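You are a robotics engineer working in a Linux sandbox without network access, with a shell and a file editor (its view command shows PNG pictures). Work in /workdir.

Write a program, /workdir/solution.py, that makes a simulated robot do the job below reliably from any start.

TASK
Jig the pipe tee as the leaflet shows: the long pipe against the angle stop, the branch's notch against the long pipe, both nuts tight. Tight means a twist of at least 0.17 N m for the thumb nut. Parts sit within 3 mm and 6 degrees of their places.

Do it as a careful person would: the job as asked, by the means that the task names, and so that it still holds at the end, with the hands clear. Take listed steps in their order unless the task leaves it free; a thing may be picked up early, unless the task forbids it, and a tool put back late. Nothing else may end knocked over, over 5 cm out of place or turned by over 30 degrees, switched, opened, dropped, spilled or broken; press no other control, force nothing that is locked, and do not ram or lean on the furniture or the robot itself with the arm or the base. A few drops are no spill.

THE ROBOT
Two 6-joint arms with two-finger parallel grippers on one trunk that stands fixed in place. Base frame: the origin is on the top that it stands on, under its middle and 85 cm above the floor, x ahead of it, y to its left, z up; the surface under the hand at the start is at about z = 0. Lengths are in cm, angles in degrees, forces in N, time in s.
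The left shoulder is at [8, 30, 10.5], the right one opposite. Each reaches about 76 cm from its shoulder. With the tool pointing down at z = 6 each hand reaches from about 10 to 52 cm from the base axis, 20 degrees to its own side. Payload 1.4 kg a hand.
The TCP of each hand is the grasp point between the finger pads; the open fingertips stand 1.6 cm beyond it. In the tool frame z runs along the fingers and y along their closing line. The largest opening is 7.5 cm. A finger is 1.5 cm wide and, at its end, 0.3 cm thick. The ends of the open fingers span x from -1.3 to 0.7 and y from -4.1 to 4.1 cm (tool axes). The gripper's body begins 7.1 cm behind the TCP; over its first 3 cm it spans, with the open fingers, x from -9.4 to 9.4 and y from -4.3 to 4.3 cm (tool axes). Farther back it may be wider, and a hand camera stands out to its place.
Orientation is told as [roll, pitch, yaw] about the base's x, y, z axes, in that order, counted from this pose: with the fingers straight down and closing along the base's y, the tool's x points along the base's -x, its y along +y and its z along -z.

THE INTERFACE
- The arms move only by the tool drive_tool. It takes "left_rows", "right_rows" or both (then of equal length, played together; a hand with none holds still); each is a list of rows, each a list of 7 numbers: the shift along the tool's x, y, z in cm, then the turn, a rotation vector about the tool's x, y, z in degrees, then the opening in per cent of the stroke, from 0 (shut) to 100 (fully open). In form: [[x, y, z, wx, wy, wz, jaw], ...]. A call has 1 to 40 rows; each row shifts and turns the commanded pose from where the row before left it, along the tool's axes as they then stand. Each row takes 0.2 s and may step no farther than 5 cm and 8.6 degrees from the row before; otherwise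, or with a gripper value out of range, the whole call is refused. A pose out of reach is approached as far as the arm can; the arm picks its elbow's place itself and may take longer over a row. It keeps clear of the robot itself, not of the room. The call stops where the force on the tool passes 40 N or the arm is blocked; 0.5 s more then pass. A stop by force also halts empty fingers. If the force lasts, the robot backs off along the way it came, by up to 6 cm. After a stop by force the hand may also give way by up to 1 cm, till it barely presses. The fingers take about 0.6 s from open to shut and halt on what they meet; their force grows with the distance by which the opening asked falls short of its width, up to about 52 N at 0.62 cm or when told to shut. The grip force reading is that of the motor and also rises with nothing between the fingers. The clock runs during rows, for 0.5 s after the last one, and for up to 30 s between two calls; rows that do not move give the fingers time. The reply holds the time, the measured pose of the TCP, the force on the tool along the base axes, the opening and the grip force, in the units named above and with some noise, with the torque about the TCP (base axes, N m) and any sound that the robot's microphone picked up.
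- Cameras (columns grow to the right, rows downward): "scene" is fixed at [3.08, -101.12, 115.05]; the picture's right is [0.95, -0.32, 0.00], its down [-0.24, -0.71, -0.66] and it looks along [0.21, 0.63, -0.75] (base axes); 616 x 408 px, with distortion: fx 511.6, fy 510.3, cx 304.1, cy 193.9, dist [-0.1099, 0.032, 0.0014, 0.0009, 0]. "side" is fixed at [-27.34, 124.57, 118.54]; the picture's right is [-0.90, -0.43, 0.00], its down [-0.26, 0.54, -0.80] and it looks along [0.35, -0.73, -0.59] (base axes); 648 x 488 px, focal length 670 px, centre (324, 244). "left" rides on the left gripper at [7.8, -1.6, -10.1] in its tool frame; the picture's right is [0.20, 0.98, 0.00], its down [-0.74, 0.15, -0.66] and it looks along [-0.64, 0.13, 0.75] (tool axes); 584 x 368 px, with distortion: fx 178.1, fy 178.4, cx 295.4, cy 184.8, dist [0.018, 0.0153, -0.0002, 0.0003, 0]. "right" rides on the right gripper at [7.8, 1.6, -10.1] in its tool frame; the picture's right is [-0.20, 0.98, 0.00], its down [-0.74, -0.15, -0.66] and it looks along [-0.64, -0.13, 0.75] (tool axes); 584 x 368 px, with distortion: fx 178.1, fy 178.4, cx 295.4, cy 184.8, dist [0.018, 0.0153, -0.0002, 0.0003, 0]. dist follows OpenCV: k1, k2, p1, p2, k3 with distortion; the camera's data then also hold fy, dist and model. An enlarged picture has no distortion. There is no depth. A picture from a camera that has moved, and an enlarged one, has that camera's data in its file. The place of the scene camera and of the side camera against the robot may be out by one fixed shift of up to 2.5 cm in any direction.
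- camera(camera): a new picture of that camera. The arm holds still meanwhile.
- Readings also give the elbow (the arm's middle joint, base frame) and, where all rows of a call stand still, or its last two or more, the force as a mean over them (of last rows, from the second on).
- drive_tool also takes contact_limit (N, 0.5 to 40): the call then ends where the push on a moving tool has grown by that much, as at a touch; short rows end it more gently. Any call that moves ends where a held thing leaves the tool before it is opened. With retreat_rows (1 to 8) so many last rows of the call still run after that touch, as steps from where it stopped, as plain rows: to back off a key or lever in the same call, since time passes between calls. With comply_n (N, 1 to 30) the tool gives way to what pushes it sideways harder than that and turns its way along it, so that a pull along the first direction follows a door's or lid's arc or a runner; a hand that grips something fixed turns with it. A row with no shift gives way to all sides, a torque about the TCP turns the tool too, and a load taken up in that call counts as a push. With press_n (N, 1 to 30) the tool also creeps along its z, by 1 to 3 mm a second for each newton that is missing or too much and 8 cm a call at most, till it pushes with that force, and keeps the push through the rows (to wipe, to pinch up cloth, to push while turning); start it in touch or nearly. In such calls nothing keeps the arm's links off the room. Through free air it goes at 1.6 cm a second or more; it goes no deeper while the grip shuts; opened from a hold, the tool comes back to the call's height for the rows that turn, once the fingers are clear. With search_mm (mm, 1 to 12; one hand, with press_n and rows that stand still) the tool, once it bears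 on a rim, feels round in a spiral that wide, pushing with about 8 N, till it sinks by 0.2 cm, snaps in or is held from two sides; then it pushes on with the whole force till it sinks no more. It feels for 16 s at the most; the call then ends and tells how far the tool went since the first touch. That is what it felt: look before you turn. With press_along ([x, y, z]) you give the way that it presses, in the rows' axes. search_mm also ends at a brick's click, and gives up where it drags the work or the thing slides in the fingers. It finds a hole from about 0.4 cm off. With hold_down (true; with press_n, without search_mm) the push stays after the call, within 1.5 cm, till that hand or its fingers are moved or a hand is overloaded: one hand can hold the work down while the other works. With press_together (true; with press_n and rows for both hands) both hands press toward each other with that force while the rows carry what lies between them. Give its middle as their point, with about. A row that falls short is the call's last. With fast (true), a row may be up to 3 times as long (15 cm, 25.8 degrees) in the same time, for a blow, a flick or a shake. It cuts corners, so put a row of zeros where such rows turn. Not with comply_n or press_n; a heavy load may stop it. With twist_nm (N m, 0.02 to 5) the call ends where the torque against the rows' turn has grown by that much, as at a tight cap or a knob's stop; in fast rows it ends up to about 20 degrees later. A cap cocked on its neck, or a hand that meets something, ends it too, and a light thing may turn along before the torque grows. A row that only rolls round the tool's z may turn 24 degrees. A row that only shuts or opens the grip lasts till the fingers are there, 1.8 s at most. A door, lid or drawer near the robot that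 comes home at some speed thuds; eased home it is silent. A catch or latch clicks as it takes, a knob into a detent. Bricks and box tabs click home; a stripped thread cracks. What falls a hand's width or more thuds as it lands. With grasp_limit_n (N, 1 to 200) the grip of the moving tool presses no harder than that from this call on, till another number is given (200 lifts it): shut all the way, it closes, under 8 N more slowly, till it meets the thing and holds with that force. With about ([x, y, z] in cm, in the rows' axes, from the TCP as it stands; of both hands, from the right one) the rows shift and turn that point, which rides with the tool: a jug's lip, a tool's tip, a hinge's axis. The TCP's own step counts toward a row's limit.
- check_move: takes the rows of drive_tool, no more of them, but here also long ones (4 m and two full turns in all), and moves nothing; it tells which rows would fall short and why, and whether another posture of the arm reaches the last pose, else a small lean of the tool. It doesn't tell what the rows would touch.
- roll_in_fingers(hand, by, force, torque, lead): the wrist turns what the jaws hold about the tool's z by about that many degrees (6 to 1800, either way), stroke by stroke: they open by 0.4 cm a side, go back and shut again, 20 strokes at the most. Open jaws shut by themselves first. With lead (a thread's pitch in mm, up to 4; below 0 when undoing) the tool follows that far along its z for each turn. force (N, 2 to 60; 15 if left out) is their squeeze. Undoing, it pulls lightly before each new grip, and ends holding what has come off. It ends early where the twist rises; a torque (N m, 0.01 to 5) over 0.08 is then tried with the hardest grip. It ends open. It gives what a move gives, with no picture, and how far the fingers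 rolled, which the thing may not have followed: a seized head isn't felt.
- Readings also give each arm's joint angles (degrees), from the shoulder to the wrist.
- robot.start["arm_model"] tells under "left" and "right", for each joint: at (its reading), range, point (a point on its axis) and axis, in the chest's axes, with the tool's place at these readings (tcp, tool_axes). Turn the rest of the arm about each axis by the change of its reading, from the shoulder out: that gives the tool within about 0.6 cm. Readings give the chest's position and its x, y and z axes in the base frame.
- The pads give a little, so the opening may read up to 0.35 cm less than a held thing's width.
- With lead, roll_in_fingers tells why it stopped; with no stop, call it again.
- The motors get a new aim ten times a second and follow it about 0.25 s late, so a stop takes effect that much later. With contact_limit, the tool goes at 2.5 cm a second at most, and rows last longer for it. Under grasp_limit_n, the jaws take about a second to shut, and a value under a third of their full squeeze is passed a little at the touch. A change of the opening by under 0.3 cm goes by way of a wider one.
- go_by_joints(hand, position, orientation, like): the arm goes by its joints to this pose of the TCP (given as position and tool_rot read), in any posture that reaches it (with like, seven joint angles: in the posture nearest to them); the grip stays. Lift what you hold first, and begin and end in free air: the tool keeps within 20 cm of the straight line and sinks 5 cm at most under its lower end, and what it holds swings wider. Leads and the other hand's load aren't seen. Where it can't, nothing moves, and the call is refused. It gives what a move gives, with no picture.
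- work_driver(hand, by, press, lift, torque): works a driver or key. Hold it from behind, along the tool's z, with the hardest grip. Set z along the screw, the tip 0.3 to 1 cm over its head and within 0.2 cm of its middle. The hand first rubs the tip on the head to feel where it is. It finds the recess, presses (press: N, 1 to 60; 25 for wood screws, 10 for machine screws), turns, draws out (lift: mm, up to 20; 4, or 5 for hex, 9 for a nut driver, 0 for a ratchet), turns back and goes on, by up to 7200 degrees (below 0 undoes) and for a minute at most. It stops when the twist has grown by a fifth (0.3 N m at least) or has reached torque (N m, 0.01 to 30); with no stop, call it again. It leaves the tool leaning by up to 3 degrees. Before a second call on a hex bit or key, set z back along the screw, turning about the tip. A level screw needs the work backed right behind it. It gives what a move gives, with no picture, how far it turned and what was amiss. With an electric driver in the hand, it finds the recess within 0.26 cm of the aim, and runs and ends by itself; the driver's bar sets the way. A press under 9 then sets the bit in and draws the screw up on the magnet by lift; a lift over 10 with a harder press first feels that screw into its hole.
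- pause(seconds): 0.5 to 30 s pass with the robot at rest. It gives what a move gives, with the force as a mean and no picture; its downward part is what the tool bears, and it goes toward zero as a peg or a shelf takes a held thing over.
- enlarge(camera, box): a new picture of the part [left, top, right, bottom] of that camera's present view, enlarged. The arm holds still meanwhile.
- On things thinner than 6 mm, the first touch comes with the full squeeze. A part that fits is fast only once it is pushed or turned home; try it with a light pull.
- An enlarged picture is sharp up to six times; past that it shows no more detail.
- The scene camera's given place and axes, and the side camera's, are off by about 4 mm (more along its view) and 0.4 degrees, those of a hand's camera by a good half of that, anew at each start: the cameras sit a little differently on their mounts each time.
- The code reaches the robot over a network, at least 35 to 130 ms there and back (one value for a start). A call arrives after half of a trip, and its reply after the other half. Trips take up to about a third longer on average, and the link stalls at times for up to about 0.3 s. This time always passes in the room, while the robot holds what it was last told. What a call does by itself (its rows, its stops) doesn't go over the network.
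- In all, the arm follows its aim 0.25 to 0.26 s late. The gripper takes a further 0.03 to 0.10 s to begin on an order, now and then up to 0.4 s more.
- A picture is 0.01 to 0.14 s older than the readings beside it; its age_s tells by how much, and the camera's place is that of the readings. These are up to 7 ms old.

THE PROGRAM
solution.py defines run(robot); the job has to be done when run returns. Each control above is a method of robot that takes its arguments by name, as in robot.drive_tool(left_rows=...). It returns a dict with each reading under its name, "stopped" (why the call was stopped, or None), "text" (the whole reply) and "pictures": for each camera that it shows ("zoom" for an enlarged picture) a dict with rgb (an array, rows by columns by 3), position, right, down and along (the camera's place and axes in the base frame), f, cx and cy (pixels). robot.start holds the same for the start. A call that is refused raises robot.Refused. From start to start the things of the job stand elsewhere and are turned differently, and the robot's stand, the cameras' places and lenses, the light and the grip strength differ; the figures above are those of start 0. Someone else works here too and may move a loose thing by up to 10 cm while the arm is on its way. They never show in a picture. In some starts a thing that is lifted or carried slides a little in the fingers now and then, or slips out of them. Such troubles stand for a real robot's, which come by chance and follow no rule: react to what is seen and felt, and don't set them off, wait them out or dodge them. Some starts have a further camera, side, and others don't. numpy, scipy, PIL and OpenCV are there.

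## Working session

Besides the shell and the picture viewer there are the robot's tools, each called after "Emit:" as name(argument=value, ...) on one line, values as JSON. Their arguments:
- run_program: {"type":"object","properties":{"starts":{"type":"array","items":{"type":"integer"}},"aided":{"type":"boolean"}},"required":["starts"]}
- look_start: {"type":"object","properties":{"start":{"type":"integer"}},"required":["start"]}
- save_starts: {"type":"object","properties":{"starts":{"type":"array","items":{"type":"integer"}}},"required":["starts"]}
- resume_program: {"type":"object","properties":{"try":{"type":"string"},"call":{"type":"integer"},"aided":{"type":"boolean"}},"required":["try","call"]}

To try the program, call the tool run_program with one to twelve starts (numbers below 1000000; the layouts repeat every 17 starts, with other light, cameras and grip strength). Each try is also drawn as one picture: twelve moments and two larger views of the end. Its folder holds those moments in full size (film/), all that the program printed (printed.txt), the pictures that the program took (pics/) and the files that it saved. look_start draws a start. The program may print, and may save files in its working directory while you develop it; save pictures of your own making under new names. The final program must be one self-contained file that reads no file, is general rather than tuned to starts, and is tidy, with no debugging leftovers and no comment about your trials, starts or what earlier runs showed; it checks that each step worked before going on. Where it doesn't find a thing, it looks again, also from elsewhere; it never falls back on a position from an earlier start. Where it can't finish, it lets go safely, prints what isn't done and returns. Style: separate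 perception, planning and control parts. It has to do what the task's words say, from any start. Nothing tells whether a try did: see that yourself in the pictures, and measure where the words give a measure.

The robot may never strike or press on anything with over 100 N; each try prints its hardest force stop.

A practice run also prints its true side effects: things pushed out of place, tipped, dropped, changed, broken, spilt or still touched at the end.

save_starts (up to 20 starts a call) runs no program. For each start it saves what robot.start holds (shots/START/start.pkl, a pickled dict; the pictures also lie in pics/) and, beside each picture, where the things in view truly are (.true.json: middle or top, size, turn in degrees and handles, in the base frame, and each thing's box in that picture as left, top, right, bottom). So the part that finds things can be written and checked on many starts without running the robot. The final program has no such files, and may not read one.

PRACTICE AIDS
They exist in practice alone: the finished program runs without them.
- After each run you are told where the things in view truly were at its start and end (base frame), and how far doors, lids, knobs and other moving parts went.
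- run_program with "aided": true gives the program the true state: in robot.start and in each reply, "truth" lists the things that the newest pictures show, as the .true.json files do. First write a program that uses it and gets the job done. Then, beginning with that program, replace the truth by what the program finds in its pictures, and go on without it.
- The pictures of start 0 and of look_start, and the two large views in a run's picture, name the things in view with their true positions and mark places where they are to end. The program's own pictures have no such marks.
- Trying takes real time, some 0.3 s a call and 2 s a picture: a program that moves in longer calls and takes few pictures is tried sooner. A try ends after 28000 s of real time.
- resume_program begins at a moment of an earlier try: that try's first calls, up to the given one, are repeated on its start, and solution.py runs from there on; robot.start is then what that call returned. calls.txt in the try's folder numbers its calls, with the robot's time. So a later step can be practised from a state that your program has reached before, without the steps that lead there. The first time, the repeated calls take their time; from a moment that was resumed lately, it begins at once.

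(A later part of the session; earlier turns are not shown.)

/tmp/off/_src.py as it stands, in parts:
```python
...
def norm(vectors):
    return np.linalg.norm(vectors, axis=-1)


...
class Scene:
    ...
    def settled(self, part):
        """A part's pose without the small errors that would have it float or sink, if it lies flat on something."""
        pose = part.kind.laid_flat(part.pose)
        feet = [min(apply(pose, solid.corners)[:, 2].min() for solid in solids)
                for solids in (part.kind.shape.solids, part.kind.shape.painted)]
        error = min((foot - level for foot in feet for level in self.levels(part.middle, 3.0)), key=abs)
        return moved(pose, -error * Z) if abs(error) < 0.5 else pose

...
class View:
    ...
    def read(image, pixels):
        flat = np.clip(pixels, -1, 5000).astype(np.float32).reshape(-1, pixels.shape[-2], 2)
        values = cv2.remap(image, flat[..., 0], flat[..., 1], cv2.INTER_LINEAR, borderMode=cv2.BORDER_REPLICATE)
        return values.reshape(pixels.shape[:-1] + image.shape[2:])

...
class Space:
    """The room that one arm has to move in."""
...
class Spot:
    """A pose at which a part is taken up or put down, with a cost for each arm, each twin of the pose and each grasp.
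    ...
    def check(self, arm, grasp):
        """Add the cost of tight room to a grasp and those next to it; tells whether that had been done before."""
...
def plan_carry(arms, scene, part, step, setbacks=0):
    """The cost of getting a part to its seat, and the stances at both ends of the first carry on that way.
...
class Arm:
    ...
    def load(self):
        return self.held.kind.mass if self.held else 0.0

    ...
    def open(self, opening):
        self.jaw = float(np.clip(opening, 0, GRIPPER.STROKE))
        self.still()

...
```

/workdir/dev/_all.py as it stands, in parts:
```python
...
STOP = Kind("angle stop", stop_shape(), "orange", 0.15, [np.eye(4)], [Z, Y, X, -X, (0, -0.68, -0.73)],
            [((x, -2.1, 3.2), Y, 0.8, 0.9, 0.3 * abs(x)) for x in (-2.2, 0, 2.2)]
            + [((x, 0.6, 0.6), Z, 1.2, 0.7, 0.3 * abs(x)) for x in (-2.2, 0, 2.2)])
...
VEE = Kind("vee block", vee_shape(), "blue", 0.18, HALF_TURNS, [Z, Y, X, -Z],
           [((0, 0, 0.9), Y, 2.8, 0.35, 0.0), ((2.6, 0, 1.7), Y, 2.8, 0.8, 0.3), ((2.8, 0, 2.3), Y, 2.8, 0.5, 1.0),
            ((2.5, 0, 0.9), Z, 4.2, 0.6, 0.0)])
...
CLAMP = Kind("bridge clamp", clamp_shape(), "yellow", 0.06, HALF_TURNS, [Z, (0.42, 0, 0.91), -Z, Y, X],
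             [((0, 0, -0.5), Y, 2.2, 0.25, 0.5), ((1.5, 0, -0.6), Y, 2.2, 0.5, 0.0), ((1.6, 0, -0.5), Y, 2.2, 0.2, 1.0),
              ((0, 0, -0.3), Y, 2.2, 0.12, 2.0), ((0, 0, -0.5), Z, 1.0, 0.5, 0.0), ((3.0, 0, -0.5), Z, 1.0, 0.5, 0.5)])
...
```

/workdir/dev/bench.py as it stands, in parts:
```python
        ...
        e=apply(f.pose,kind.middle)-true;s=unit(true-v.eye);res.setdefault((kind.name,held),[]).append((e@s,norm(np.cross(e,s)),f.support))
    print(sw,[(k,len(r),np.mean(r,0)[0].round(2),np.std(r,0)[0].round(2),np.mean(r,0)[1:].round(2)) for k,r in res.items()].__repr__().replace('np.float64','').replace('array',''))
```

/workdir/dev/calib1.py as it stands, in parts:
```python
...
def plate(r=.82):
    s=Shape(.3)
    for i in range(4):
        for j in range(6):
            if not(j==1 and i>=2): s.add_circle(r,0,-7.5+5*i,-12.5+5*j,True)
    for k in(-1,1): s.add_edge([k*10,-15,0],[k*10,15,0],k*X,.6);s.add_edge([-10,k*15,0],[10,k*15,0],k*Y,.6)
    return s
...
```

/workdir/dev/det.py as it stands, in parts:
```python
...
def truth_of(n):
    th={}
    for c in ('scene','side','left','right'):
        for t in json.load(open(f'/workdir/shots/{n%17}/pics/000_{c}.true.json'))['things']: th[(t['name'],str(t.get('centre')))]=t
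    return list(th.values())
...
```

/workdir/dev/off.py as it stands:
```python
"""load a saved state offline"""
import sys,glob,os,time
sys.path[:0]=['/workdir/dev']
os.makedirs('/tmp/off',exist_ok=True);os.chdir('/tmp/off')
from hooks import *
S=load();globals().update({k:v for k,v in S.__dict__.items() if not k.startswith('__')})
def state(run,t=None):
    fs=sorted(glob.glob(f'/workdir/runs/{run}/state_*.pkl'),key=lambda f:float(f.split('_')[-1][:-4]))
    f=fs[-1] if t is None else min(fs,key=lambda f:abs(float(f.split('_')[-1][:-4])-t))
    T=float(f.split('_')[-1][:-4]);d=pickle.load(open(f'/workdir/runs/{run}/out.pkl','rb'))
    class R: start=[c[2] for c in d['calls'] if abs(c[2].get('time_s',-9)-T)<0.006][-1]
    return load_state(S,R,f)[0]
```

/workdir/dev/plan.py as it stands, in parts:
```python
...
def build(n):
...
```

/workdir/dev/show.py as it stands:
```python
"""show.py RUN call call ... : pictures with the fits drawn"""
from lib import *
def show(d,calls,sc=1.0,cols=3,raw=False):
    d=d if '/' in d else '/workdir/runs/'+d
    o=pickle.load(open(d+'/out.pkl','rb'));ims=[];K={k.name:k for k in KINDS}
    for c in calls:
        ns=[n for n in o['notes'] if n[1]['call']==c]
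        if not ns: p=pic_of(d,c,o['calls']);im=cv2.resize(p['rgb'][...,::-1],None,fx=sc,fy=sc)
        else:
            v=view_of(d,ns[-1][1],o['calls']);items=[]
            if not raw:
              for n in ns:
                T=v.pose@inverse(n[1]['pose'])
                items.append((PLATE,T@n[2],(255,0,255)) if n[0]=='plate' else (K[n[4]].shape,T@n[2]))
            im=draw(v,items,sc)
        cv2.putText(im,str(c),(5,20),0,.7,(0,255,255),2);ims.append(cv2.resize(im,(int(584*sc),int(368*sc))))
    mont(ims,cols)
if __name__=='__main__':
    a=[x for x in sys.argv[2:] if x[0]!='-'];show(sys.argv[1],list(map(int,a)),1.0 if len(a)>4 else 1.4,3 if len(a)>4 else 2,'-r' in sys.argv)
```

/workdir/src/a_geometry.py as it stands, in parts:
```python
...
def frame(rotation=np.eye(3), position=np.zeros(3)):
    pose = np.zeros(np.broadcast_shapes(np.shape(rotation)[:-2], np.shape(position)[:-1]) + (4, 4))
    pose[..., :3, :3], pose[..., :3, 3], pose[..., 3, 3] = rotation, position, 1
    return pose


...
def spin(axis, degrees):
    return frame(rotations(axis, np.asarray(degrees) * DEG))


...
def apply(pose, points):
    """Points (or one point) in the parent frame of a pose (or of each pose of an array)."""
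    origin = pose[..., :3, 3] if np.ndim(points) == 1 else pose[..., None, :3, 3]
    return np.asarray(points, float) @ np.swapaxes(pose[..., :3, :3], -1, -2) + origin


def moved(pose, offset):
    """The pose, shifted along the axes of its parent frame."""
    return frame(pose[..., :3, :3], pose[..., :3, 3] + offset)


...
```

```bash
cd /workdir/dev; python show.py 024_start54 220 222; cp a.png /tmp/1.png; python show.py 024_start59 227 276 293 323; python - <<'E'
import cv2,numpy as np
a=cv2.imread('/tmp/1.png');b=cv2.imread('a.png');cv2.imwrite('a.png',cv2.resize(np.vstack([a,b]),None,fx=.85,fy=.85,interpolation=cv2.INTER_AREA))
E
sed -n 1,60p ../src/d_vision.py
```

```text
# ============================================================================
# Perception
# ============================================================================

COLOURS = {  # hue (degrees) and its tolerance, least saturation, least brightness
    "blue": (216, 24, 0.42, 0.10),
    "orange": (18, 12, 0.55, 0.16),
    "red": (358, 14, 0.48, 0.16),
    "yellow": (52, 15, 0.28, 0.22),
    "brass": (42, 17, 0.36, 0.10),
    "wood": (35, 18, 0.20, 0.20),
}
SWELLING = 0.02  # how much fatter or thinner than it is a thing may look


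def colour_map(rgb, name):
    """How much each pixel looks like the named colour, from 0 to 1; for "bright", the brightness's logarithm."""
    hue, saturation, value = cv2.split(cv2.cvtColor(rgb, cv2.COLOR_RGB2HSV))
    if name == "bright":
        return np.log(value + 0.06)
    if name == "steel":
        return (1 - colour_map(rgb, "wood")) * ramp(value, 0.08, 0.2)
    middle, tolerance, least_saturation, least_value = COLOURS[name]
    off = np.abs((hue - middle + 180) % 360 - 180)
    share = (ramp(off, tolerance + 3, tolerance - 3) * ramp(value, least_value * 0.6, least_value * 1.4)
             * ramp(saturation, least_saturation - 0.08, least_saturation + 0.08))
    if name == "orange":  # brightly lit, it turns paler and yellower
        share = np.maximum(share, ramp(value, 0.85, 0.95) * ramp(off, 18, 14) * ramp(saturation, 0.42, 0.5))
    if name == "yellow":
        share *= np.maximum(ramp(saturation, 0.46, 0.6), ramp(hue, 43, 48))
    if name == "brass":  # it is like wood, but stronger or yellower
        wood = (off < 15) & (saturation > 0.25) & (saturation < 0.48) & (value > 0.3) & (value < 0.95)
        if wood.mean() > 0.05:
            share *= np.maximum(ramp(saturation - np.median(saturation[wood]), 0.05, 0.11),
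                                ramp(hue - np.median(hue[wood]), 3, 6))
    if name in ("yellow", "brass"):  # overexposed, these turn pale and greenish, and at last white
        pale = ramp(hue, 43, 48) * ramp(hue, 85, 75) * ramp(saturation, 0.02, 0.10)
        share = np.maximum(share, ramp(value, 0.88, 0.96) * np.maximum(pale, 0.45 * ramp(saturation, 0.08, 0.03)))
    return share.astype(np.float32)


def told_pose(picture):
    axes = np.c_[picture["right"], picture["down"], picture["along"]]
    return frame(Rotation.from_matrix(axes).as_matrix(), picture["position"])


def camera_matrix(picture):
    return np.array([[picture["f"], 0, picture["cx"] - 0.5],
                     [0, picture.get("fy", picture["f"]), picture["cy"] - 0.5], [0, 0, 1]])


class View:
    """A picture without distortion, with its camera's pose and the solids that ride along with the camera."""

    def __init__(self, picture, pose=None, riders=()):
        matrix = camera_matrix(picture)
        self.focal, self.centre = np.diag(matrix)[:2], matrix[:2, 2]
        self.pose = told_pose(picture) if pose is None else pose
```

View /workdir/dev/a.png

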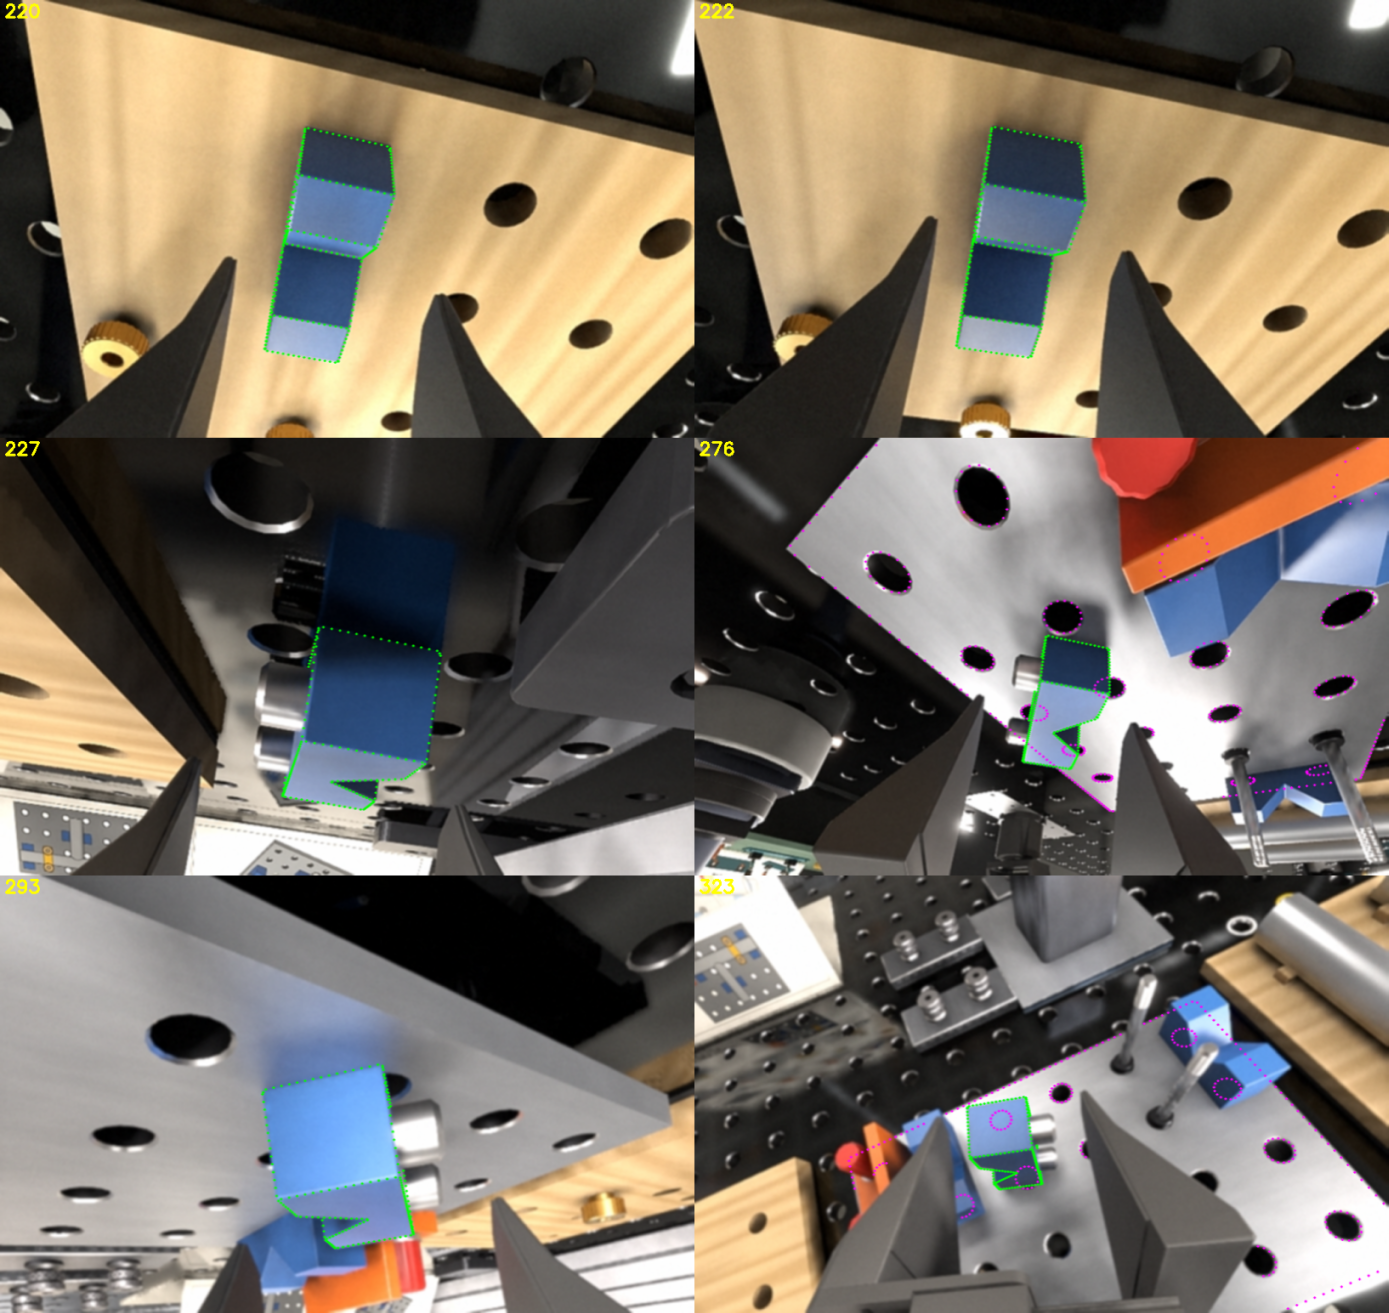

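```bash
cd /workdir/dev; cat > t.py <<'E'
import re,glob,numpy as np,collections
R=collections.defaultdict(list)
for f in sorted(glob.glob('../runs/01[4-9]*/log.txt')+glob.glob('../runs/02*/log.txt')):
    L=open(f).read().split('\n')
    for a,b in zip(L,L[1:]):
        m=re.match(r'\[(\d+) .*?\] (\d\.\d\d)( free)? (.*?) sup (\S+) n (\d+)',a);e=re.match(r'\s+err \[(.*?)\]',b)
        if m and e: R[m[4]].append((float(m[2]),np.linalg.norm([float(x) for x in e[1].split()]),f.split('/')[2],int(m[1]),int(m[6])))
for k,v in R.items():
    g=np.array([x[0] for x in v if x[1]<0.5]);print(k,len(g),'good pct',np.percentile(g,[0,1,5,25,50]).round(2))
    print('    bad',[(x[0],round(float(x[1]),1),x[2][:3]+x[2][9:],x[3]) for x in v if x[1]>=0.5][-14:])
E
python t.py; cd ..; D="alight\|plate \|STATE\|step \|done \|joint\|width\|grasp\|parts\|guess\|stopped"; dev/lt 024_start63 395 503 "$D" | head -70
```

```text
locking pin 161 good pct [0.54 0.55 0.59 0.67 0.72]
    bad []
vee block 307 good pct [0.32 0.35 0.41 0.65 0.73]
    bad [(0.79, 2.4, '02463', 316), (0.75, 2.2, '02463', 322), (0.7, 2.1, '02463', 325), (0.43, 2.0, '02463', 330), (0.74, 2.3, '02463', 339), (0.21, 1.1, '02463', 341), (0.22, 1.1, '02463', 346), (0.22, 1.2, '02463', 351), (0.21, 1.2, '02463', 356), (0.14, 0.8, '02463', 442), (0.11, 1.0, '02463', 447), (0.1, 1.0, '02463', 452), (0.12, 0.9, '02463', 457), (0.27, 1.1, '02463', 467)]
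long pipe 27 good pct [0.55 0.55 0.56 0.62 0.68]
    bad [(0.59, 1.7, '0140', 357), (0.58, 1.8, '0140', 362), (0.56, 1.0, '0150', 10), (0.53, 0.9, '0150', 13), (0.68, 0.7, '0150', 20), (0.69, 0.9, '0150', 22), (0.73, 0.9, '0150', 26), (0.73, 0.9, '0150', 28), (0.71, 0.8, '02463', 535), (0.61, 0.8, '02463', 537), (0.64, 0.6, '02463', 542), (0.68, 0.6, '02463', 544), (0.73, 0.7, '02463', 549), (0.72, 0.8, '02463', 551)]
branch pipe 44 good pct [0.41 0.43 0.47 0.58 0.63]
    bad [(0.51, 0.6, '0150', 61), (0.38, 0.5, '0150', 107), (0.38, 0.6, '0150', 109)]
angle stop 88 good pct [0.53 0.56 0.6  0.68 0.74]
    bad [(0.76, 0.6, '01642', 93), (0.76, 0.6, '01642', 95), (0.76, 0.5, '01642', 101), (0.76, 0.6, '02461', 45), (0.79, 0.6, '02461', 54)]
bridge clamp 54 good pct [0.43 0.48 0.56 0.67 0.74]
    bad [(0.79, 0.6, '02463', 628), (0.79, 0.6, '02463', 631), (0.79, 0.5, '02463', 640), (0.8, 0.6, '02463', 642), (0.77, 0.5, '02463', 651), (0.77, 0.6, '02463', 653), (0.34, 1.5, '02463', 669), (0.07, 17.4, '02463', 672), (0.06, 17.4, '02463', 677), (0.06, 17.4, '02463', 682), (0.06, 17.4, '02463', 687), (0.09, 2.5, '02463', 696), (0.76, 0.6, '02463', 710), (0.57, 0.6, '02463', 762)]
thumb nut 124 good pct [0.35 0.37 0.4  0.5  0.59]
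    bad [(0.01, 7.3, '0220', 3), (0.01, 7.2, '0230', 3), (0.63, 0.5, '02454', 368), (0.48, 0.5, '02461', 576), (0.52, 0.6, '02461', 617), (0.53, 0.6, '02461', 652), (0.55, 0.6, '02463', 785), (0.6, 0.8, '02463', 788)]
[223 395s] 0.74 vee block sup 0.74 n 221 [37.1 -21.23 4.64] d [-0.01 0. 0.01] [0.1 0.07 0.09]
 err [-1.08 0.12 -0.07] true [5.9 -12.6 2.6] yaw 0.0 tilt 2
[223 395s] hover [0.18 -0.02 0.06 -0.12 -0.14 -0.27]
[228 401s] 0.75 vee block sup 0.75 n 221 [37.07 -21.32 4.6 ] d [-0. 0.01 0.01] [0.1 -0.01 0.06]
 err [-1.01 -0.08 -0.02] true [5.8 -12.5 2.5] yaw 0.0 tilt 2
[228 401s] hover [0.21 0.08 0.1 -0.09 -0.31 0.08]
[230 403s] 0.73 vee block sup 0.74 n 221 [37.31 -21.21 4.72] d [-0. 0. -0.] [0.09 0.04 0.02]
 err [-1.07 0.13 -0.09] true [6.1 -12.6 2.7] yaw 0.0 tilt 2
[230 403s] hover [-0.02 -0.03 -0.02 0.02 -0.26 -0.12]
[231 405s] feel 1.42 [-1.6 -0.8 -0.2] True
[232 406s] feel 1.43 [-2.1 -0.7 -1.8] True
[232 406s] gauge [0.08 -0.02 -0.13]
[232 406s] lowered 1.0744650339221913
[238 414s] feel 1.54 [-2.8 -1.6 -1.3] True
[239 415s] feel 1.58 [1.1 1.5 1.1] True
[239 415s] lowered 1.238495583564621
[243 420s] feel 1.54 [-1.3 0. -1.5] True
[244 422s] feel 1.54 [-0.1 -0.4 0.8] True
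[244 422s] lowered 1.1872407963518699
[250 430s] feel 1.55 [-2.9 0. -0.9] True
[251 431s] feel 1.56 [0.6 -0.5 -0.1] True
[251 431s] lowered 1.2107411490413558
[257 440s] feel 1.53 [-1.6 -1.6 -2.3] True
[258 440s] feel 1.55 [-0.4 0.1 -0.6] True
[258 440s] lowered 1.212339751709207
[262 446s] feel 1.56 [-1.4 0. 0.4] True
[263 447s] feel 1.55 [-1.1 0.7 0.4] True
[263 447s] lowered 1.1984691902381694
[267 453s] feel 1.54 [-0.5 -0.1 -1.7] True
[268 454s] feel 1.55 [0.7 -0.1 2.3] True
[268 454s] lowered 1.195207436923269
[274 462s] feel 1.55 [-1.8 -0.9 -0.2] True
[275 463s] feel 1.57 [0. -1. -1.4] True
[275 463s] lowered 1.2152498221567303
[281 472s] feel 1.52 [-2.3 0. -0.2] True
[282 473s] feel 1.54 [-0.8 0. 1.2] True
[282 473s] lowered 1.1839504989116714
[288 481s] feel 1.55 [-1.8 -0.9 -1.1] True
[289 482s] feel 1.55 [-1. 0.3 -0.7] True
[289 482s] lowered 1.2050966343568366
[295 491s] feel 1.56 [-1.2 -0.4 -1.6] True
[296 492s] feel 1.56 [-1.3 -0.6 -1.1] True
[296 492s] lowered 1.201753118140683
[302 501s] feel 1.55 [-1.8 0. -0.7] True
[303 502s] feel 1.54 [-1.7 -0.5 -1.4] True
[303 502s] trouble the vee block does not go home
```

```bash
cd /workdir; grep "plate \|found\|route\|orient" runs/024_start63/log.txt | sed 's/np.float64//g; s/  */ /g; s/\[ /[/g; s/ [0-9]*r\]/]/' | cut -c1-130 | awk -F'[[ s]' '$3<560' | head -64
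```

```text
[4 9s] found 0.6796980313672192 483 [31.97 -9.23 4.13] [-1. 0.01 -0.06]
[6 18s] found 0.27138549049057803 481 [28.61 -2.09 3.33] [-1. 0.04 -0.03]
[8 27s] found 0.18862829234984457 486 [49.87 7.51 4.73] [0.76 0.65 0.05]
[10 35s] found 0.3315628064412283 545 [56.25 33.3 0.74] [0.03 1. 0.05]
[15 49s] found 0.9043007563759772 559 [32.26 -8.39 3.49] [1. 0.04 0.03]
[17 58s] plate right sup 0.86 n 552 [-0.29 -0.18 -0.33] [-0.19 2.72 -0.95]
[19 64s] plate right sup 0.64 n 419 [-0.3 -5.38 0.02] [-0.5 -0.43 -0.19]
[21 70s] plate right sup 0.90 n 427 [1.45 1.12 -0.15] [0.56 -1.46 0.01]
[23 76s] plate right sup 0.89 n 538 [-0.88 1.03 -0.12] [0.69 1.07 0.35]
[25 81s] plate right sup 0.80 n 468 [-0.76 -2.11 0.21] [2.19 -3.5 0.08]
[27 86s] plate right sup 0.75 n 361 [-1.89 0.04 -0.38] [-1.27 0.42 -0.33]
[27 86s] orient [(0.7500968574552936), (0.31874492833477824)]
[38 108s] plate left sup 0.85 n 543 [-0.42 1.22 -0.83] [1.66 3.13 2.14]
[40 113s] plate left sup 0.91 n 452 [0.12 0.15 0.08] [0.18 0.16 0.24]
[42 119s] plate left sup 0.89 n 507 [-0.14 0.12 0.01] [-0.19 -0.55 -0.1 ]
[44 121s] plate left sup 0.89 n 364 [-0.3 -0.11 0.05] [-0.36 0.3 -0.26]
[46 125s] plate left sup 0.92 n 558 [-0.05 -0.3 0. ] [0.22 -0.24 0.1 ]
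[48 128s] plate left sup 0.90 n 482 [0.1 0.09 0.05] [-0.17 -0.13 0.2 ]
[76 176s] route angle stop 0.0 [('l', 0.0), ('l', 0.0)]
[89 213s] plate left sup 0.92 n 129 [0.16 -0.04 -0.1 ] [-0.14 0.24 0.01]
[94 219s] plate left sup 0.90 n 116 [0.04 0.07 0. ] [-0.17 0.21 0.04]
[100 226s] plate left sup 0.90 n 196 [-0.03 -0.08 0.07] [-0.46 -0.05 -0.2 ]
[100 226s] route locking pin 0.1 [('l', 0.0), ('l', 0.1)]
[113 242s] plate left sup 0.88 n 111 [0.07 0.31 -0.09] [-0.86 0.18 0.23]
[116 245s] plate left sup 0.89 n 104 [0.01 0.13 -0.08] [-0.85 0.43 0.07]
[121 251s] plate left sup 0.90 n 167 [0. 0.08 -0.09] [-0.45 0.13 0.18]
[121 251s] route locking pin 0.5 [('l', 0.1), ('l', 0.4)]
[135 271s] plate left sup 0.85 n 143 [0.04 0.16 0.03] [-1. 0.14 0. ]
[140 278s] plate left sup 0.84 n 130 [-0.05 -0.01 -0. ] [-0.74 0.27 -0.13]
[151 291s] plate left sup 0.86 n 190 [0.11 0.08 -0.11] [-0.03 -0.02 0.15]
[151 291s] route vee block 3.1 [('l', 0.0), ('l', 2.1)]
[166 311s] plate left sup 0.91 n 197 [-0.09 -0.05 0.1 ] [-0.07 0.02 -0.32]
[169 315s] plate left sup 0.91 n 171 [0.05 0.02 -0.05] [0.02 0.06 0.14]
[175 321s] plate left sup 0.92 n 177 [-0.04 -0.04 0.01] [-0.15 0.01 -0.28]
[175 321s] route vee block 4.9 [('l', 0.1), ('l', 0.0), ('r', 0.0), ('r', 1.4)]
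[187 339s] plate left sup 0.77 n 207 [0.27 0.12 -0.07] [-0.11 -0.11 0.14]
[190 343s] plate left sup 0.76 n 191 [-0.07 0.04 -0.02] [0.17 -0.18 0.02]
[194 348s] plate left sup 0.76 n 194 [-0.05 -0.06 0.01] [-0.09 -0.21 -0.06]
[200 355s] plate left sup 0.81 n 253 [0.02 0.05 -0.07] [-0.42 -0.21 -0.15]
[200 355s] route vee block 1.8 [('r', 0.0), ('r', 1.4)]
[218 388s] plate right sup 0.17 n 56 [-0.07 0.07 0.35] [-0.38 -0.64 -0.12]
[223 395s] plate right sup 0.27 n 34 [0.4 -0.02 0.21] [0.5 -0.47 -0.47]
[228 401s] plate right sup 0.29 n 40 [0.28 0.22 0.45] [0.09 -0.73 -0.21]
[230 403s] plate right sup 0.24 n 51 [0.33 0.01 0.29] [-0.18 -1.11 -0.44]
[304 504s] route vee block 5.0 [('r', 0.0), ('r', 0.0), ('r', 0.0), ('r', 1.4)]
[306 511s] plate right sup 0.05 n 182 [0.23 0.15 -0.13] [-2.73 0.66 -0.92]
[311 518s] plate right sup 0.04 n 168 [0.31 -0.33 -0.08] [-0.86 0.78 -0.34]
[316 524s] plate right sup 0.03 n 170 [0.36 -0.28 -0.08] [-0.56 1.22 -0.34]
[322 530s] plate right sup 0.09 n 314 [-0.76 0.32 0. ] [-2.13 -4.2 -0.3 ]
[322 530s] route vee block 2.0 [('r', 0.0), ('r', 1.4)]
[322 530s] route vee block 5.3 [('l', 0.0), ('l', 0.0), ('r', 0.0), ('r', 1.4)]
```

```bash
cd /workdir; D="alight\|plate \|STATE\|step \|done \|joint\|parts\|guess\|feel"; dev/lt 024_start63 1000 1140 "$D" | head -62; dev/lt 024_start63 1500 1640 "$D\|err\|lowered" | head -30
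```

```text
[628 1004s] 0.79 bridge clamp sup 0.79 n 183 [28.29 -17.8 3.84] d [0.05 0.42 -0.2 ] [0.22 -0.39 0.45]
 err [0.03 0.51 -0.27] true [-5. -9.2 1.1] yaw -104.0 tilt 90
[631 1008s] 0.79 bridge clamp sup 0.79 n 166 [28.39 -17.77 3.82] d [0.09 0.03 -0.01] [0.28 -0.25 -0.05]
 err [0.12 0.54 -0.28] true [-5. -9.2 1.1] yaw -104.0 tilt 90
 err [0.02 0.43 -0.23] true [-5. -9.2 1.1] yaw -104.0 tilt 90
 err [-0.02 0.25 -0.13] true [-5. -9.2 1.1] yaw -104.0 tilt 90
[633 1010s] at grasp [-0.1 -0.27 0.13 -0.4 0.27 -0.28]
[635 1012s] width 2.0 1.0
[635 1012s] trouble the fingers did not close on the bridge clamp as they should
[637 1015s] route bridge clamp 10.5 [('r', 1.6), ('r', 1.4), ('r', 0.9), ('r', 2.6)]
[640 1019s] 0.79 free bridge clamp sup 0.79 n 183 [28.95 -17.89 3.84] d [0.7 0.17 -0.14] [0.23 -0.38 -1.76]
 err [0.09 0.45 -0.27] true [-4.4 -9.2 1.1] yaw -106.0 tilt 90
[642 1021s] 0.80 bridge clamp sup 0.80 n 165 [28.97 -17.82 3.83] d [0.03 0.07 -0.01] [0.28 -0.3 0.07]
 err [0.12 0.52 -0.28] true [-4.4 -9.2 1.1] yaw -106.0 tilt 90
 err [0.09 0.45 -0.25] true [-4.4 -9.2 1.1] yaw -106.0 tilt 90
 err [0.05 0.38 -0.2 ] true [-4.4 -9.2 1.1] yaw -106.0 tilt 90
[644 1024s] at grasp [0.02 -0.17 -0.02 -0.08 0.04 0.06]
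[646 1026s] width 2.0 1.0
[646 1026s] trouble the fingers did not close on the bridge clamp as they should
[648 1028s] route bridge clamp 11.3 [('r', 1.6), ('r', 1.4), ('r', 1.6), ('r', 2.6)]
[651 1032s] 0.77 free bridge clamp sup 0.77 n 183 [29.52 -17.93 3.81] d [0.61 0.03 -0.09] [0.25 -0.36 -0.86]
 err [0.16 0.42 -0.29] true [-3.9 -9.2 1.1] yaw -107.0 tilt 90
[653 1035s] 0.77 bridge clamp sup 0.77 n 165 [29.47 -17.82 3.79] d [-0.04 0.12 -0.01] [0.3 -0.24 0.16]
 err [0.12 0.53 -0.31] true [-3.9 -9.2 1.1] yaw -107.0 tilt 90
 err [0.07 0.32 -0.22] true [-3.9 -9.2 1.1] yaw -107.0 tilt 90
 err [0.02 0.2 -0.19] true [-3.9 -9.2 1.1] yaw -106.0 tilt 90
[656 1038s] at grasp [-0.06 -0.12 0.11 0.05 0.11 -0.68]
[657 1040s] width 0.97 1.0
[659 1041s] 0.84 free bridge clamp sup 0.86 n 37 [29.46 -18.04 6.56] d [0.14 0.34 -0.12] [-1.27 0.34 -0.14]
 err [0.11 0.22 -0.24] true [-3.9 -9.1 3.8] yaw -107.0 tilt 90
[661 1048s] 0.84 bridge clamp sup 0.89 n 37 [26.41 -18.91 8.92] d [-0. 0.01 -0.01] [-0. -0.04 0.06]
 err [0.02 0.23 -0.28] true [-4.9 -10.7 6.2] yaw 86.0 tilt 91
[661 1048s] hover [0.01 0.13 -1.62 1. -0.05 0. ]
[664 1052s] 0.66 bridge clamp sup 0.71 n 37 [26.33 -18.69 7.44] d [0.01 0.02 -0.02] [0. 0.03 0.03]
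 err [0.06 0.25 -0.28] true [-5. -10.5 4.7] yaw 77.0 tilt 90
[664 1052s] hover [0.09 -0.09 -0.14 -0.66 -0.02 -0.18]
[669 1058s] 0.34 free bridge clamp sup 0.38 n 38 [26.62 -18.61 7.29] d [0.27 0.24 -0.92] [-0.13 0.06 0.27]
 err [0.57 0.4 -1.29] true [-5. -10.7 5.5] yaw -138.0 tilt 91
[669 1058s] hover [-0.2 -0.17 0.01 -2.13 1.55 -0.44]
[669 1058s] trouble the bridge clamp has slid too far in the fingers
[670 1060s] route bridge clamp 15.9 [('r', 0.0), ('r', 1.2), ('r', 1.6), ('r', 1.4), ('r', 1.8), ('r', 2.6)]
[672 1068s] 0.07 bridge clamp sup 0.14 n 201 [30.86 -13.64 -0.11] d [5.14 2.32 -14.11] [-0.14 0.19 -0.12]
 err [9.84 4.55 -13.58] true [-7.1 -5.6 11.4] yaw 149.0 tilt 90
[672 1068s] hover [-0. -0.44 -9.3 0.91 1.4 -5.53]
[677 1080s] 0.06 bridge clamp sup 0.12 n 180 [30.96 -14.03 -2.72] d [5.05 2.04 -14.17] [-0.07 0.06 -0.18]
 err [9.77 4.24 -13.78] true [-6.9 -5.7 8.9] yaw 148.0 tilt 89
[677 1080s] hover [-0.19 -0.33 -6.74 1.87 0.81 -5.16]
[682 1092s] 0.06 bridge clamp sup 0.13 n 181 [31.09 -14.18 -2.56] d [5.15 2.06 -14.15] [-0.14 0.05 0.02]
 err [9.78 4.32 -13.7 ] true [-6.8 -5.9 9. ] yaw 148.0 tilt 89
[682 1092s] hover [-0.23 -0.17 -6.89 1.98 1.16 -5.21]
[687 1103s] 0.06 bridge clamp sup 0.13 n 180 [30.83 -13.98 -2.56] d [5.04 2.14 -14.16] [-0.12 0.1 -0.13]
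 err [9.73 4.41 -13.7 ] true [-7. -5.8 9. ] yaw 148.0 tilt 90
[687 1103s] hover [-0.08 -0.29 -6.9 1.5 0.85 -5.35]
[696 1123s] 0.09 bridge clamp sup 0.17 n 133 [20.31 -20.17 1.7 ] d [-5.7 -3.98 -2.08] [0.21 0.12 -2.52]
 err [-0.89 -1.89 -1.4 ] true [-6.8 -5.8 1.1] yaw 149.0 tilt 90
[696 1123s] trouble a bridge clamp is not where it was
[705 1138s] route bridge clamp 16.7 [('r', 3.7), ('r', 1.4), ('r', 0.0), ('r', 0.7), ('r', 1.4), ('r', 1.4)]
[898 1501s] gauge [0.17 -0.25 -0.1 ]
[970 1606s] trouble the thumb nut does not go home
[971 1608s] route thumb nut 7.0 [('l', 0.0), ('l', 3.2), ('r', 0.4), ('r', 0.2)]
[973 1629s] 0.66 free thumb nut sup 0.71 n 115 [26.08 4.03 5.3 ] d [-0.54 -0.64 -0.32] [0.02 -0.21 -0. ]
[973 1629s] hover [0.48 0.76 -1.7 -0.24 0.53 -0.01]
[976 1633s] 0.61 thumb nut sup 0.68 n 115 [26.63 4.73 3.58] d [0. -0. -0.01] [-0. 0.01 -0. ]
[976 1633s] hover [-0.07 0.06 0.02 0.22 -0.09 -0.21]
[981 1637s] 0.36 thumb nut sup 0.43 n 137 [26.62 4.84 2.87] d [0.11 0.14 -0.01] [-0.26 -0.01 -0. ]
[981 1637s] trouble a thumb nut is not where it was
```

```bash
cd /workdir/dev; sed -n 1,118p ../src/a_geometry.py | grep -n "^def \|^[A-Z]" ; cat > t.py <<'E'
from off import *
d=pickle.load(open('/workdir/runs/024_start52/out.pkl','rb'))
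tr=[t for c in d['calls'] for t in c[2].get('truth',[]) if 'clamp' in t['name']][-1];print(tr)
job=state('024_start52');sc=job.scene
p=[p for p in sc.parts if p.kind is CLAMP][0];step=STEPS[8]
print([b[:3,3] for b in sc.boards])
for rest in CLAMP.rests:
    T=spin(Z,27)@frame(rest[:3,:3]);p.pose=moved(T,np.array([37.53,-25.03,1.55-0*0])-apply(T,CLAMP.middle)*[1,1,0]+[0,0,rest[2,3]])
    t0=time.time();c,st=plan_carry(job.workers,sc,p,step);print(rest[2,:3],p.middle,c,time.time()-t0)
E
python t.py
```

```text
3:The parts of this file: geometry, models, perception, planning, control, and the job itself.
4:Lengths are in cm and angles in radians unless a name or comment says degrees. A pose is a 4 x 4 matrix.
5:The world frame is the base frame, shifted so that the fixture plate stands where it was first seen.
17:HANDS = ("left", "right")
18:X, Y, Z = np.eye(3)
19:DEG = np.pi / 180
20:TOOL_DOWN = np.diag([-1.0, 1.0, -1.0])
39:def norm(vectors):
43:def unit(vectors):
47:def ramp(values, low, high):
51:def rot(vector):
56:def rotations(axis, angles):
63:def frame(rotation=np.eye(3), position=np.zeros(3)):
69:def shift(x=0.0, y=0.0, z=0.0):
73:def spin(axis, degrees):
77:def inverse(pose):
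82:def apply(pose, points):
88:def moved(pose, offset):
93:def levelled(pose, height):
98:def nudge(pose, twist):
103:def swung(pose, centre, turn):
108:def difference(goal, pose):
115:def gap(a, b):
{'name': 'bridge clamp', 'centre': [36.1, -24.4, 2.6], 'size': [7.4, 2.2, 2.1], 'yaw': 27.0, 'tilt': 180, 'foot_top_z': [1.6, 3.7]}
[array([32.24, 40.32,  2.09]), array([ 30.37, -25.64,   1.31])]
[0. 0. 1.] [ 37.53 -25.03   2.61] 1.692254670375634 0.17631912231445312
[0.42 0.   0.91] [ 37.53 -25.03   3.32] 3.26973092622796 0.07379794120788574
[ 0.  0. -1.] [ 37.53 -25.03   2.61] inf 27.016757011413574
[0. 1. 0.] [ 37.53 -25.03   2.65] 13.05147818335667 2.5512640476226807
[1. 0. 0.] [ 37.53 -25.03   5.25] 7.522559444978448 0.9137203693389893
```

```bash
cd /workdir/dev; cat > t.py <<'E'
from plan import *
job=build(16);sc=job.scene
for t in truth_of(16):
    if 'yaw' in t: print(t['name'],t['centre'],t['yaw'],t['tilt'])
for p in sc.parts:
    if p.kind in (VEE,CLAMP,STOP):
        spaces=[Space(sc,a,p) for a in job.arms]
        src=Spot(spaces,p.kind,sc.settled(p),p.kind.grasps);n0=np.isfinite(src.least).sum(1)
        for a in range(2):
            for g in range(len(src.widths)):
                if np.isfinite(src.least[a,g]): src.check(a,g)
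        print(p.kind,p.middle,n0,'checked',np.isfinite(src.least).sum(1),src.least.min(1),[norm(p.middle-a.kinematics.base).round() for a in job.arms])
print([norm(sc.plate[:3,3]-a.kinematics.base).round() for a in job.arms])
E
python t.py; ls ../shots/16/pics
```

```text
vee block [31.1, 83.9, 2.1] 168.0 0
vee block [35.0, 76.0, 3.0] -90.0 0
vee block [29.0, 76.0, 3.0] -90.0 0
angle stop [22.6, 76.0, 4.4] -90.0 0
locking pin [25.4, 60.1, 2.8] 84.0 0
locking pin [35.0, 65.5, 3.2] -90.0 0
long pipe [23.3, 16.3, 3.3] -76.0 90
notched branch pipe [31.2, 8.4, 3.3] -76.0 90
bridge clamp [11.6, 2.6, 1.0] 98.0 0
thumb nut [29.0, 65.5, 2.9] -90.0 0
thumb nut [23.0, 65.5, 2.9] -90.0 0
welding torch [54.9, -33.3, 2.7] -30.0 90
fixture plate [32.5, 41.0, 5.3] -90.0 0
steel test strip [27.5, -30.0, 0.3] -95.0 0
hollow metal block [59.2, 29.1, 5.6] -90.0 0
vee block [31.1 83.9  2.1] [36  0] checked [0 0] [inf inf] [np.float64(60.0), np.float64(117.0)]
vee block [35. 76.  3.] [45  0] checked [10  0] [1.73  inf] [np.float64(54.0), np.float64(110.0)]
vee block [29. 76.  3.] [42  0] checked [14  0] [0.95  inf] [np.float64(52.0), np.float64(109.0)]
angle stop [22.6 76.   4.4] [17  0] checked [13  0] [0.62  inf] [np.float64(49.0), np.float64(107.0)]
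bridge clamp [11.6  2.6  1. ] [0 2] checked [0 0] [inf inf] [np.float64(28.0), np.float64(33.0)]
[np.float64(29.0), np.float64(76.0)]
000_left.json
000_left.png
000_left.true.json
000_right.json
000_right.png
000_right.true.json
000_scene.json
000_scene.png
000_scene.true.json
000_side.json
000_side.png
000_side.true.json
```

```bash
cd /workdir/dev; cat > t.py <<'E'
import re,glob,numpy as np
A=[];B=[]
for f in sorted(glob.glob('../runs/01[0-9]*/log.txt')+glob.glob('../runs/02*/log.txt')):
    txt=open(f).read();pre='STATE stock' in txt
    for l in txt.split('\n'):
        if 'STATE stock' in l: pre=False
        m=re.match(r'\[(\d+) .*?\] plate (\w+) sup (\S+) n (\d+) \[(.*?)\]',l)
        if m and 'start63' not in f: (A if pre else B).append((float(m[3]),int(m[4]),round(float(np.linalg.norm([float(x) for x in m[5].split()])),1),f.split('/')[2][:3]+'_'+f.split('/')[2][9:],int(m[1])))
print(len(A),sorted(A)[:12]);print(len(B),sorted(B)[:25]);print(sorted(B,key=lambda x:-x[2])[:8]);print(np.percentile([b[1] for b in B],[0,1,5,25,50]))
E
python t.py; cd ..; dev/lt 024_start56 480 600 "alight\|plate \|STATE\|step \|done \|joint\|parts\|guess\|stopped\|width" | tail -42
```

```text
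153 [(0.51, 309, 5.4, '016_48', 31), (0.52, 303, 6.2, '024_61', 14), (0.55, 427, 5.5, '016_46', 21), (0.61, 477, 4.9, '024_61', 10), (0.62, 563, 0.8, '010_0', 17), (0.64, 372, 4.1, '024_52', 29), (0.64, 549, 0.4, '010_0', 21), (0.65, 564, 0.1, '016_48', 41), (0.65, 570, 0.3, '016_48', 37), (0.66, 569, 0.3, '016_40', 14), (0.67, 456, 0.1, '010_0', 27), (0.67, 545, 1.5, '016_48', 29)]
632 [(0.14, 166, 0.5, '016_40', 287), (0.54, 193, 0.2, '016_40', 173), (0.55, 147, 0.2, '024_59', 184), (0.55, 195, 0.4, '016_40', 169), (0.56, 148, 0.1, '024_59', 190), (0.56, 156, 0.3, '024_52', 334), (0.56, 185, 0.2, '016_40', 261), (0.56, 190, 0.5, '016_40', 259), (0.56, 348, 0.0, '016_40', 323), (0.57, 147, 0.3, '024_59', 187), (0.57, 318, 0.2, '016_46', 319), (0.57, 323, 0.1, '016_46', 321), (0.59, 157, 0.6, '024_52', 329), (0.59, 258, 0.2, '016_40', 267), (0.59, 325, 0.1, '016_46', 280), (0.59, 391, 0.2, '016_46', 314), (0.59, 544, 0.4, '016_36', 14), (0.6, 143, 0.4, '016_40', 292), (0.6, 285, 0.3, '016_40', 179), (0.6, 324, 0.0, '016_46', 282), (0.6, 377, 0.1, '016_46', 278), (0.6, 395, 0.0, '016_46', 288), (0.6, 405, 0.1, '016_46', 327), (0.62, 297, 0.1, '016_40', 318), (0.62, 298, 0.1, '016_40', 309)]
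[(0.81, 444, 2.7, '016_41', 29), (0.82, 517, 1.7, '016_44', 8), (0.84, 356, 1.6, '016_36', 31), (0.86, 530, 1.6, '016_39', 29), (0.82, 570, 1.5, '016_39', 8), (0.83, 551, 1.3, '016_35', 8), (0.8, 554, 1.3, '016_35', 29), (0.87, 498, 1.1, '016_39', 33)]
[ 13.    37.24  66.   126.75 170.  ]
[284 520s] at grasp [-0.08 -0.02 0.02 0. -0.09 -0.32]
[287 523s] 0.60 branch pipe sup 0.68 n 201 [37.77 -11.51 5.97] d [0.01 -0.03 0.01] [-0. -0.04 -0.11]
 err [-0.34 -0.12 0.07] true [6.6 -33.7 2.9] yaw -93.0 tilt 90
[289 527s] 0.60 branch pipe sup 0.63 n 201 [28.7 22.57 8.72] d [0. -0. -0.] [0. 0.02 -0.01]
 err [-0.2 0.01 0.02] true [-3.5 0. 5.7] yaw -90.0 tilt 90
[289 527s] hover [0.36 -0.02 -1.14 0.18 -0.65 -0.24]
[292 530s] 0.57 branch pipe sup 0.59 n 201 [29.05 22.49 7.68] d [0. -0.01 -0. ] [-0. -0.03 -0.09]
 err [-0.15 -0.07 0.08] true [-3.2 0. 4.6] yaw -90.0 tilt 90
[292 530s] hover [0.02 0.07 -0.1 0.06 -0.22 0.32]
[293 532s] feel 0.36 [-0.1 -0.6 -1.5] True
[294 533s] feel 0.34 [0.9 1.1 0.2] True
[294 533s] lowered 0.010883368269639426
[296 536s] slide 1.53 1.55 True [1.1 0.1 -1.2] 0.048600171570678974
[297 537s] feel 0.21 [0.3 0.5 -0.3] False
[306 549s] study branch pipe sup 0.67 n 382 [29.19 22.54 6.66] axis [1. -0.03 -0. ] x [0. 0.01 1. ] [0.67 0.56 0.54 0.46 0.4 0.35]
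 err [-0.01 -0.01 0.06] true [-3.2 0. 3.6] yaw -90.0 tilt 90
[306 549s] put [1.37 -0.02 -0.08 0.3 -0.12 0.03]
[306 549s] trouble the branch does not sit right
[313 565s] study branch pipe sup 0.67 n 380 [29.2 22.53 6.65] axis [1. -0.03 -0. ] x [0. 0. 1.] [0.67 0.67 0.55 0.48 0.37 0.35]
 err [-0.01 -0.02 0.05] true [-3.2 0. 3.6] yaw -90.0 tilt 90
[313 565s] route branch pipe 1.1 [('l', 0.0), ('l', 0.0)]
[316 574s] 0.59 branch pipe sup 0.59 n 238 [29.2 22.62 6.61] d [0.01 0.09 -0.04] [0.01 0.36 0.21]
 err [-0. 0.07 0.01] true [-3.2 0. 3.6] yaw -90.0 tilt 90
[319 578s] 0.63 branch pipe sup 0.64 n 238 [29.2 22.55 6.62] d [0. -0.07 0.01] [0.01 0.36 -0.13]
 err [-0. 0. 0.02] true [-3.2 0. 3.6] yaw -90.0 tilt 90
[320 580s] feel 0.08 [0.5 0.4 0.4] False
[320 580s] at grasp [0.05 0.02 -0.08 0.06 -0.23 -0.11]
[323 584s] 0.58 branch pipe sup 0.62 n 164 [29.35 22.41 9.41] d [0. -0. -0.02] [-0.01 -0.26 0.18]
 err [-0.05 0.07 0.01] true [-3. -0.2 6.4] yaw -90.0 tilt 90
[325 585s] 0.58 branch pipe sup 0.63 n 164 [29. 22.57 9.46] d [0. 0.01 0. ] [-0. -0.08 0.06]
 err [-0. 0.02 -0.04] true [-3.4 0. 6.5] yaw -90.0 tilt 90
[325 585s] hover [0.06 -0.02 -1.87 0.54 -0.09 -0.03]
[327 587s] 0.63 branch pipe sup 0.66 n 164 [28.97 22.56 7.6 ] d [0. 0. 0.01] [-0. -0.07 -0. ]
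 err [0.07 0. -0. ] true [-3.5 0. 4.6] yaw -90.0 tilt 90
[327 587s] hover [0.09 -0.01 -0.02 0.14 -0.04 -0.01]
[328 589s] feel 0.25 [-1.8 1.2 -1.8] True
[329 590s] feel 0.22 [-0.1 1.3 4. ] False
[329 590s] lowered -0.14376898676449645
[331 593s] slide 1.61 0.03 False [-2.7 -0.1 -0.4] -0.1265098560756499
[332 595s] slide 0.03 -0.14 False [-3.7 -0.4 -2.4] -0.03163105208243522
[333 596s] slide -0.14 -0.22 False [-5.3 0.2 -2.4] 0.004424843149587687
[334 596s] feel 0.10 [-2.9 -0.8 0. ] False
```

```bash
cd /workdir/dev; sed -n 1,118p ../src/a_geometry.py | sed -n '7,36p;51,62p;98,107p'; grep -n "def overlap" -A8 ../src/b_shapes.py; grep -n "def core" -A8 ../src/b_shapes.py; sed -n 60,94p ../src/d_vision.py
```

```text
import copy
import functools
import itertools

import cv2
import numpy as np
from scipy import linalg, ndimage
from scipy.spatial import ConvexHull
from scipy.spatial.transform import Rotation

HANDS = ("left", "right")
X, Y, Z = np.eye(3)
DEG = np.pi / 180
TOOL_DOWN = np.diag([-1.0, 1.0, -1.0])


class Trouble(Exception):
    """Something did not go as planned; the step is to be tried afresh."""


class Lost(Trouble):
    """A part is not where it was believed to be."""

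    def __init__(self, part):
        super().__init__(f"a {part.kind.name} is not where it was")
        self.part = part


# ============================================================================
# Geometry
def rot(vector):
    """Rotation matrix of a rotation vector."""
    return cv2.Rodrigues(np.asarray(vector, float).reshape(3))[0]


def rotations(axis, angles):
    """Rotation matrices about one axis for an array of angles."""
    k = np.cross(np.eye(3), axis)
    angles = np.asarray(angles, float)[..., None, None]
    return np.eye(3) + np.sin(angles) * k + (1 - np.cos(angles)) * (k @ k)


def nudge(pose, twist):
    """The pose, shifted by twist[:3] and turned about its own origin by twist[3:] (parent axes)."""
    return frame(rot(twist[3:]) @ pose[:3, :3], pose[:3, 3] + twist[:3])


def swung(pose, centre, turn):
    """The pose, turned by a rotation matrix (or by each of an array) about a point."""
    return frame(turn, centre - turn @ centre) @ pose


56:def overlap(points, solids, margin):
57-    """For each row of points, whether a good share of them lies in the solids grown by a margin."""
58-    inside = np.zeros(points.shape[:-1], bool)
59-    for solid in solids:
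60-        near = np.all((points > solid.low - abs(margin)) & (points < solid.high + abs(margin)), -1)
61-        inside[near] |= solid.distance(points[near]) < margin
62-    return inside.mean(-1) > 0.15
63-
64-
122:    def core(self):
123-        """Points inside the painted solids."""
124-        points = np.random.default_rng(0).uniform(self.corners.min(0), self.corners.max(0), (1500, 3))
125-        return points[np.min([solid.distance(points) for solid in self.painted], 0) < -0.1][:150]
126-
127-    @functools.cached_property
128-    def probes(self):
129-        """A point deep inside the paint, and points inside and just outside it with weights for and against."""
130-        painted = np.concatenate([solid.corners for solid in self.painted])
        self.pose = told_pose(picture) if pose is None else pose
        self.riders = [solid.at(inverse(self.pose)) for solid in riders]
        rgb = np.ascontiguousarray(picture["rgb"], np.uint8)
        self.size = np.array(rgb.shape[1::-1])
        self.valid = np.pad(np.ones(self.size[::-1] - 6, np.uint8), 3)
        if np.any(picture.get("dist", 0)):
            maps = cv2.initUndistortRectifyMap(matrix, np.array(picture["dist"], float), None, matrix,
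                                               rgb.shape[1::-1], cv2.CV_32FC1)
            rgb = cv2.remap(rgb, *maps, cv2.INTER_CUBIC, borderMode=cv2.BORDER_REPLICATE)
            self.valid *= cv2.remap(self.valid, *maps, cv2.INTER_NEAREST)
        self.rgb = cv2.GaussianBlur(rgb.astype(np.float32) / 255, (0, 0), 0.7)
        self.latest = (None, None)  # the colour that was last asked for, and its map

    @property
    def eye(self):
        return self.pose[:3, 3]

    def placed(self, pose):
        """The same picture, taken to be from another pose."""
        other = copy.copy(self)
        other.pose = pose
        return other

    def project(self, points):
        local = apply(inverse(self.pose), points)
        depth = local[..., 2]
        return local[..., :2] / np.maximum(depth, 0.05)[..., None] * self.focal + self.centre, depth

    def local_rays(self, pixels):
        flat = (np.asarray(pixels, float) - self.centre) / self.focal
        return np.concatenate([flat, np.ones_like(flat[..., :1])], -1)

    def on_level(self, pixels, z):
        rays = self.local_rays(pixels) @ self.pose[:3, :3].T
        return self.eye + rays * ((z - self.eye[2]) / np.minimum(rays[..., 2:], -1e-3))
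```

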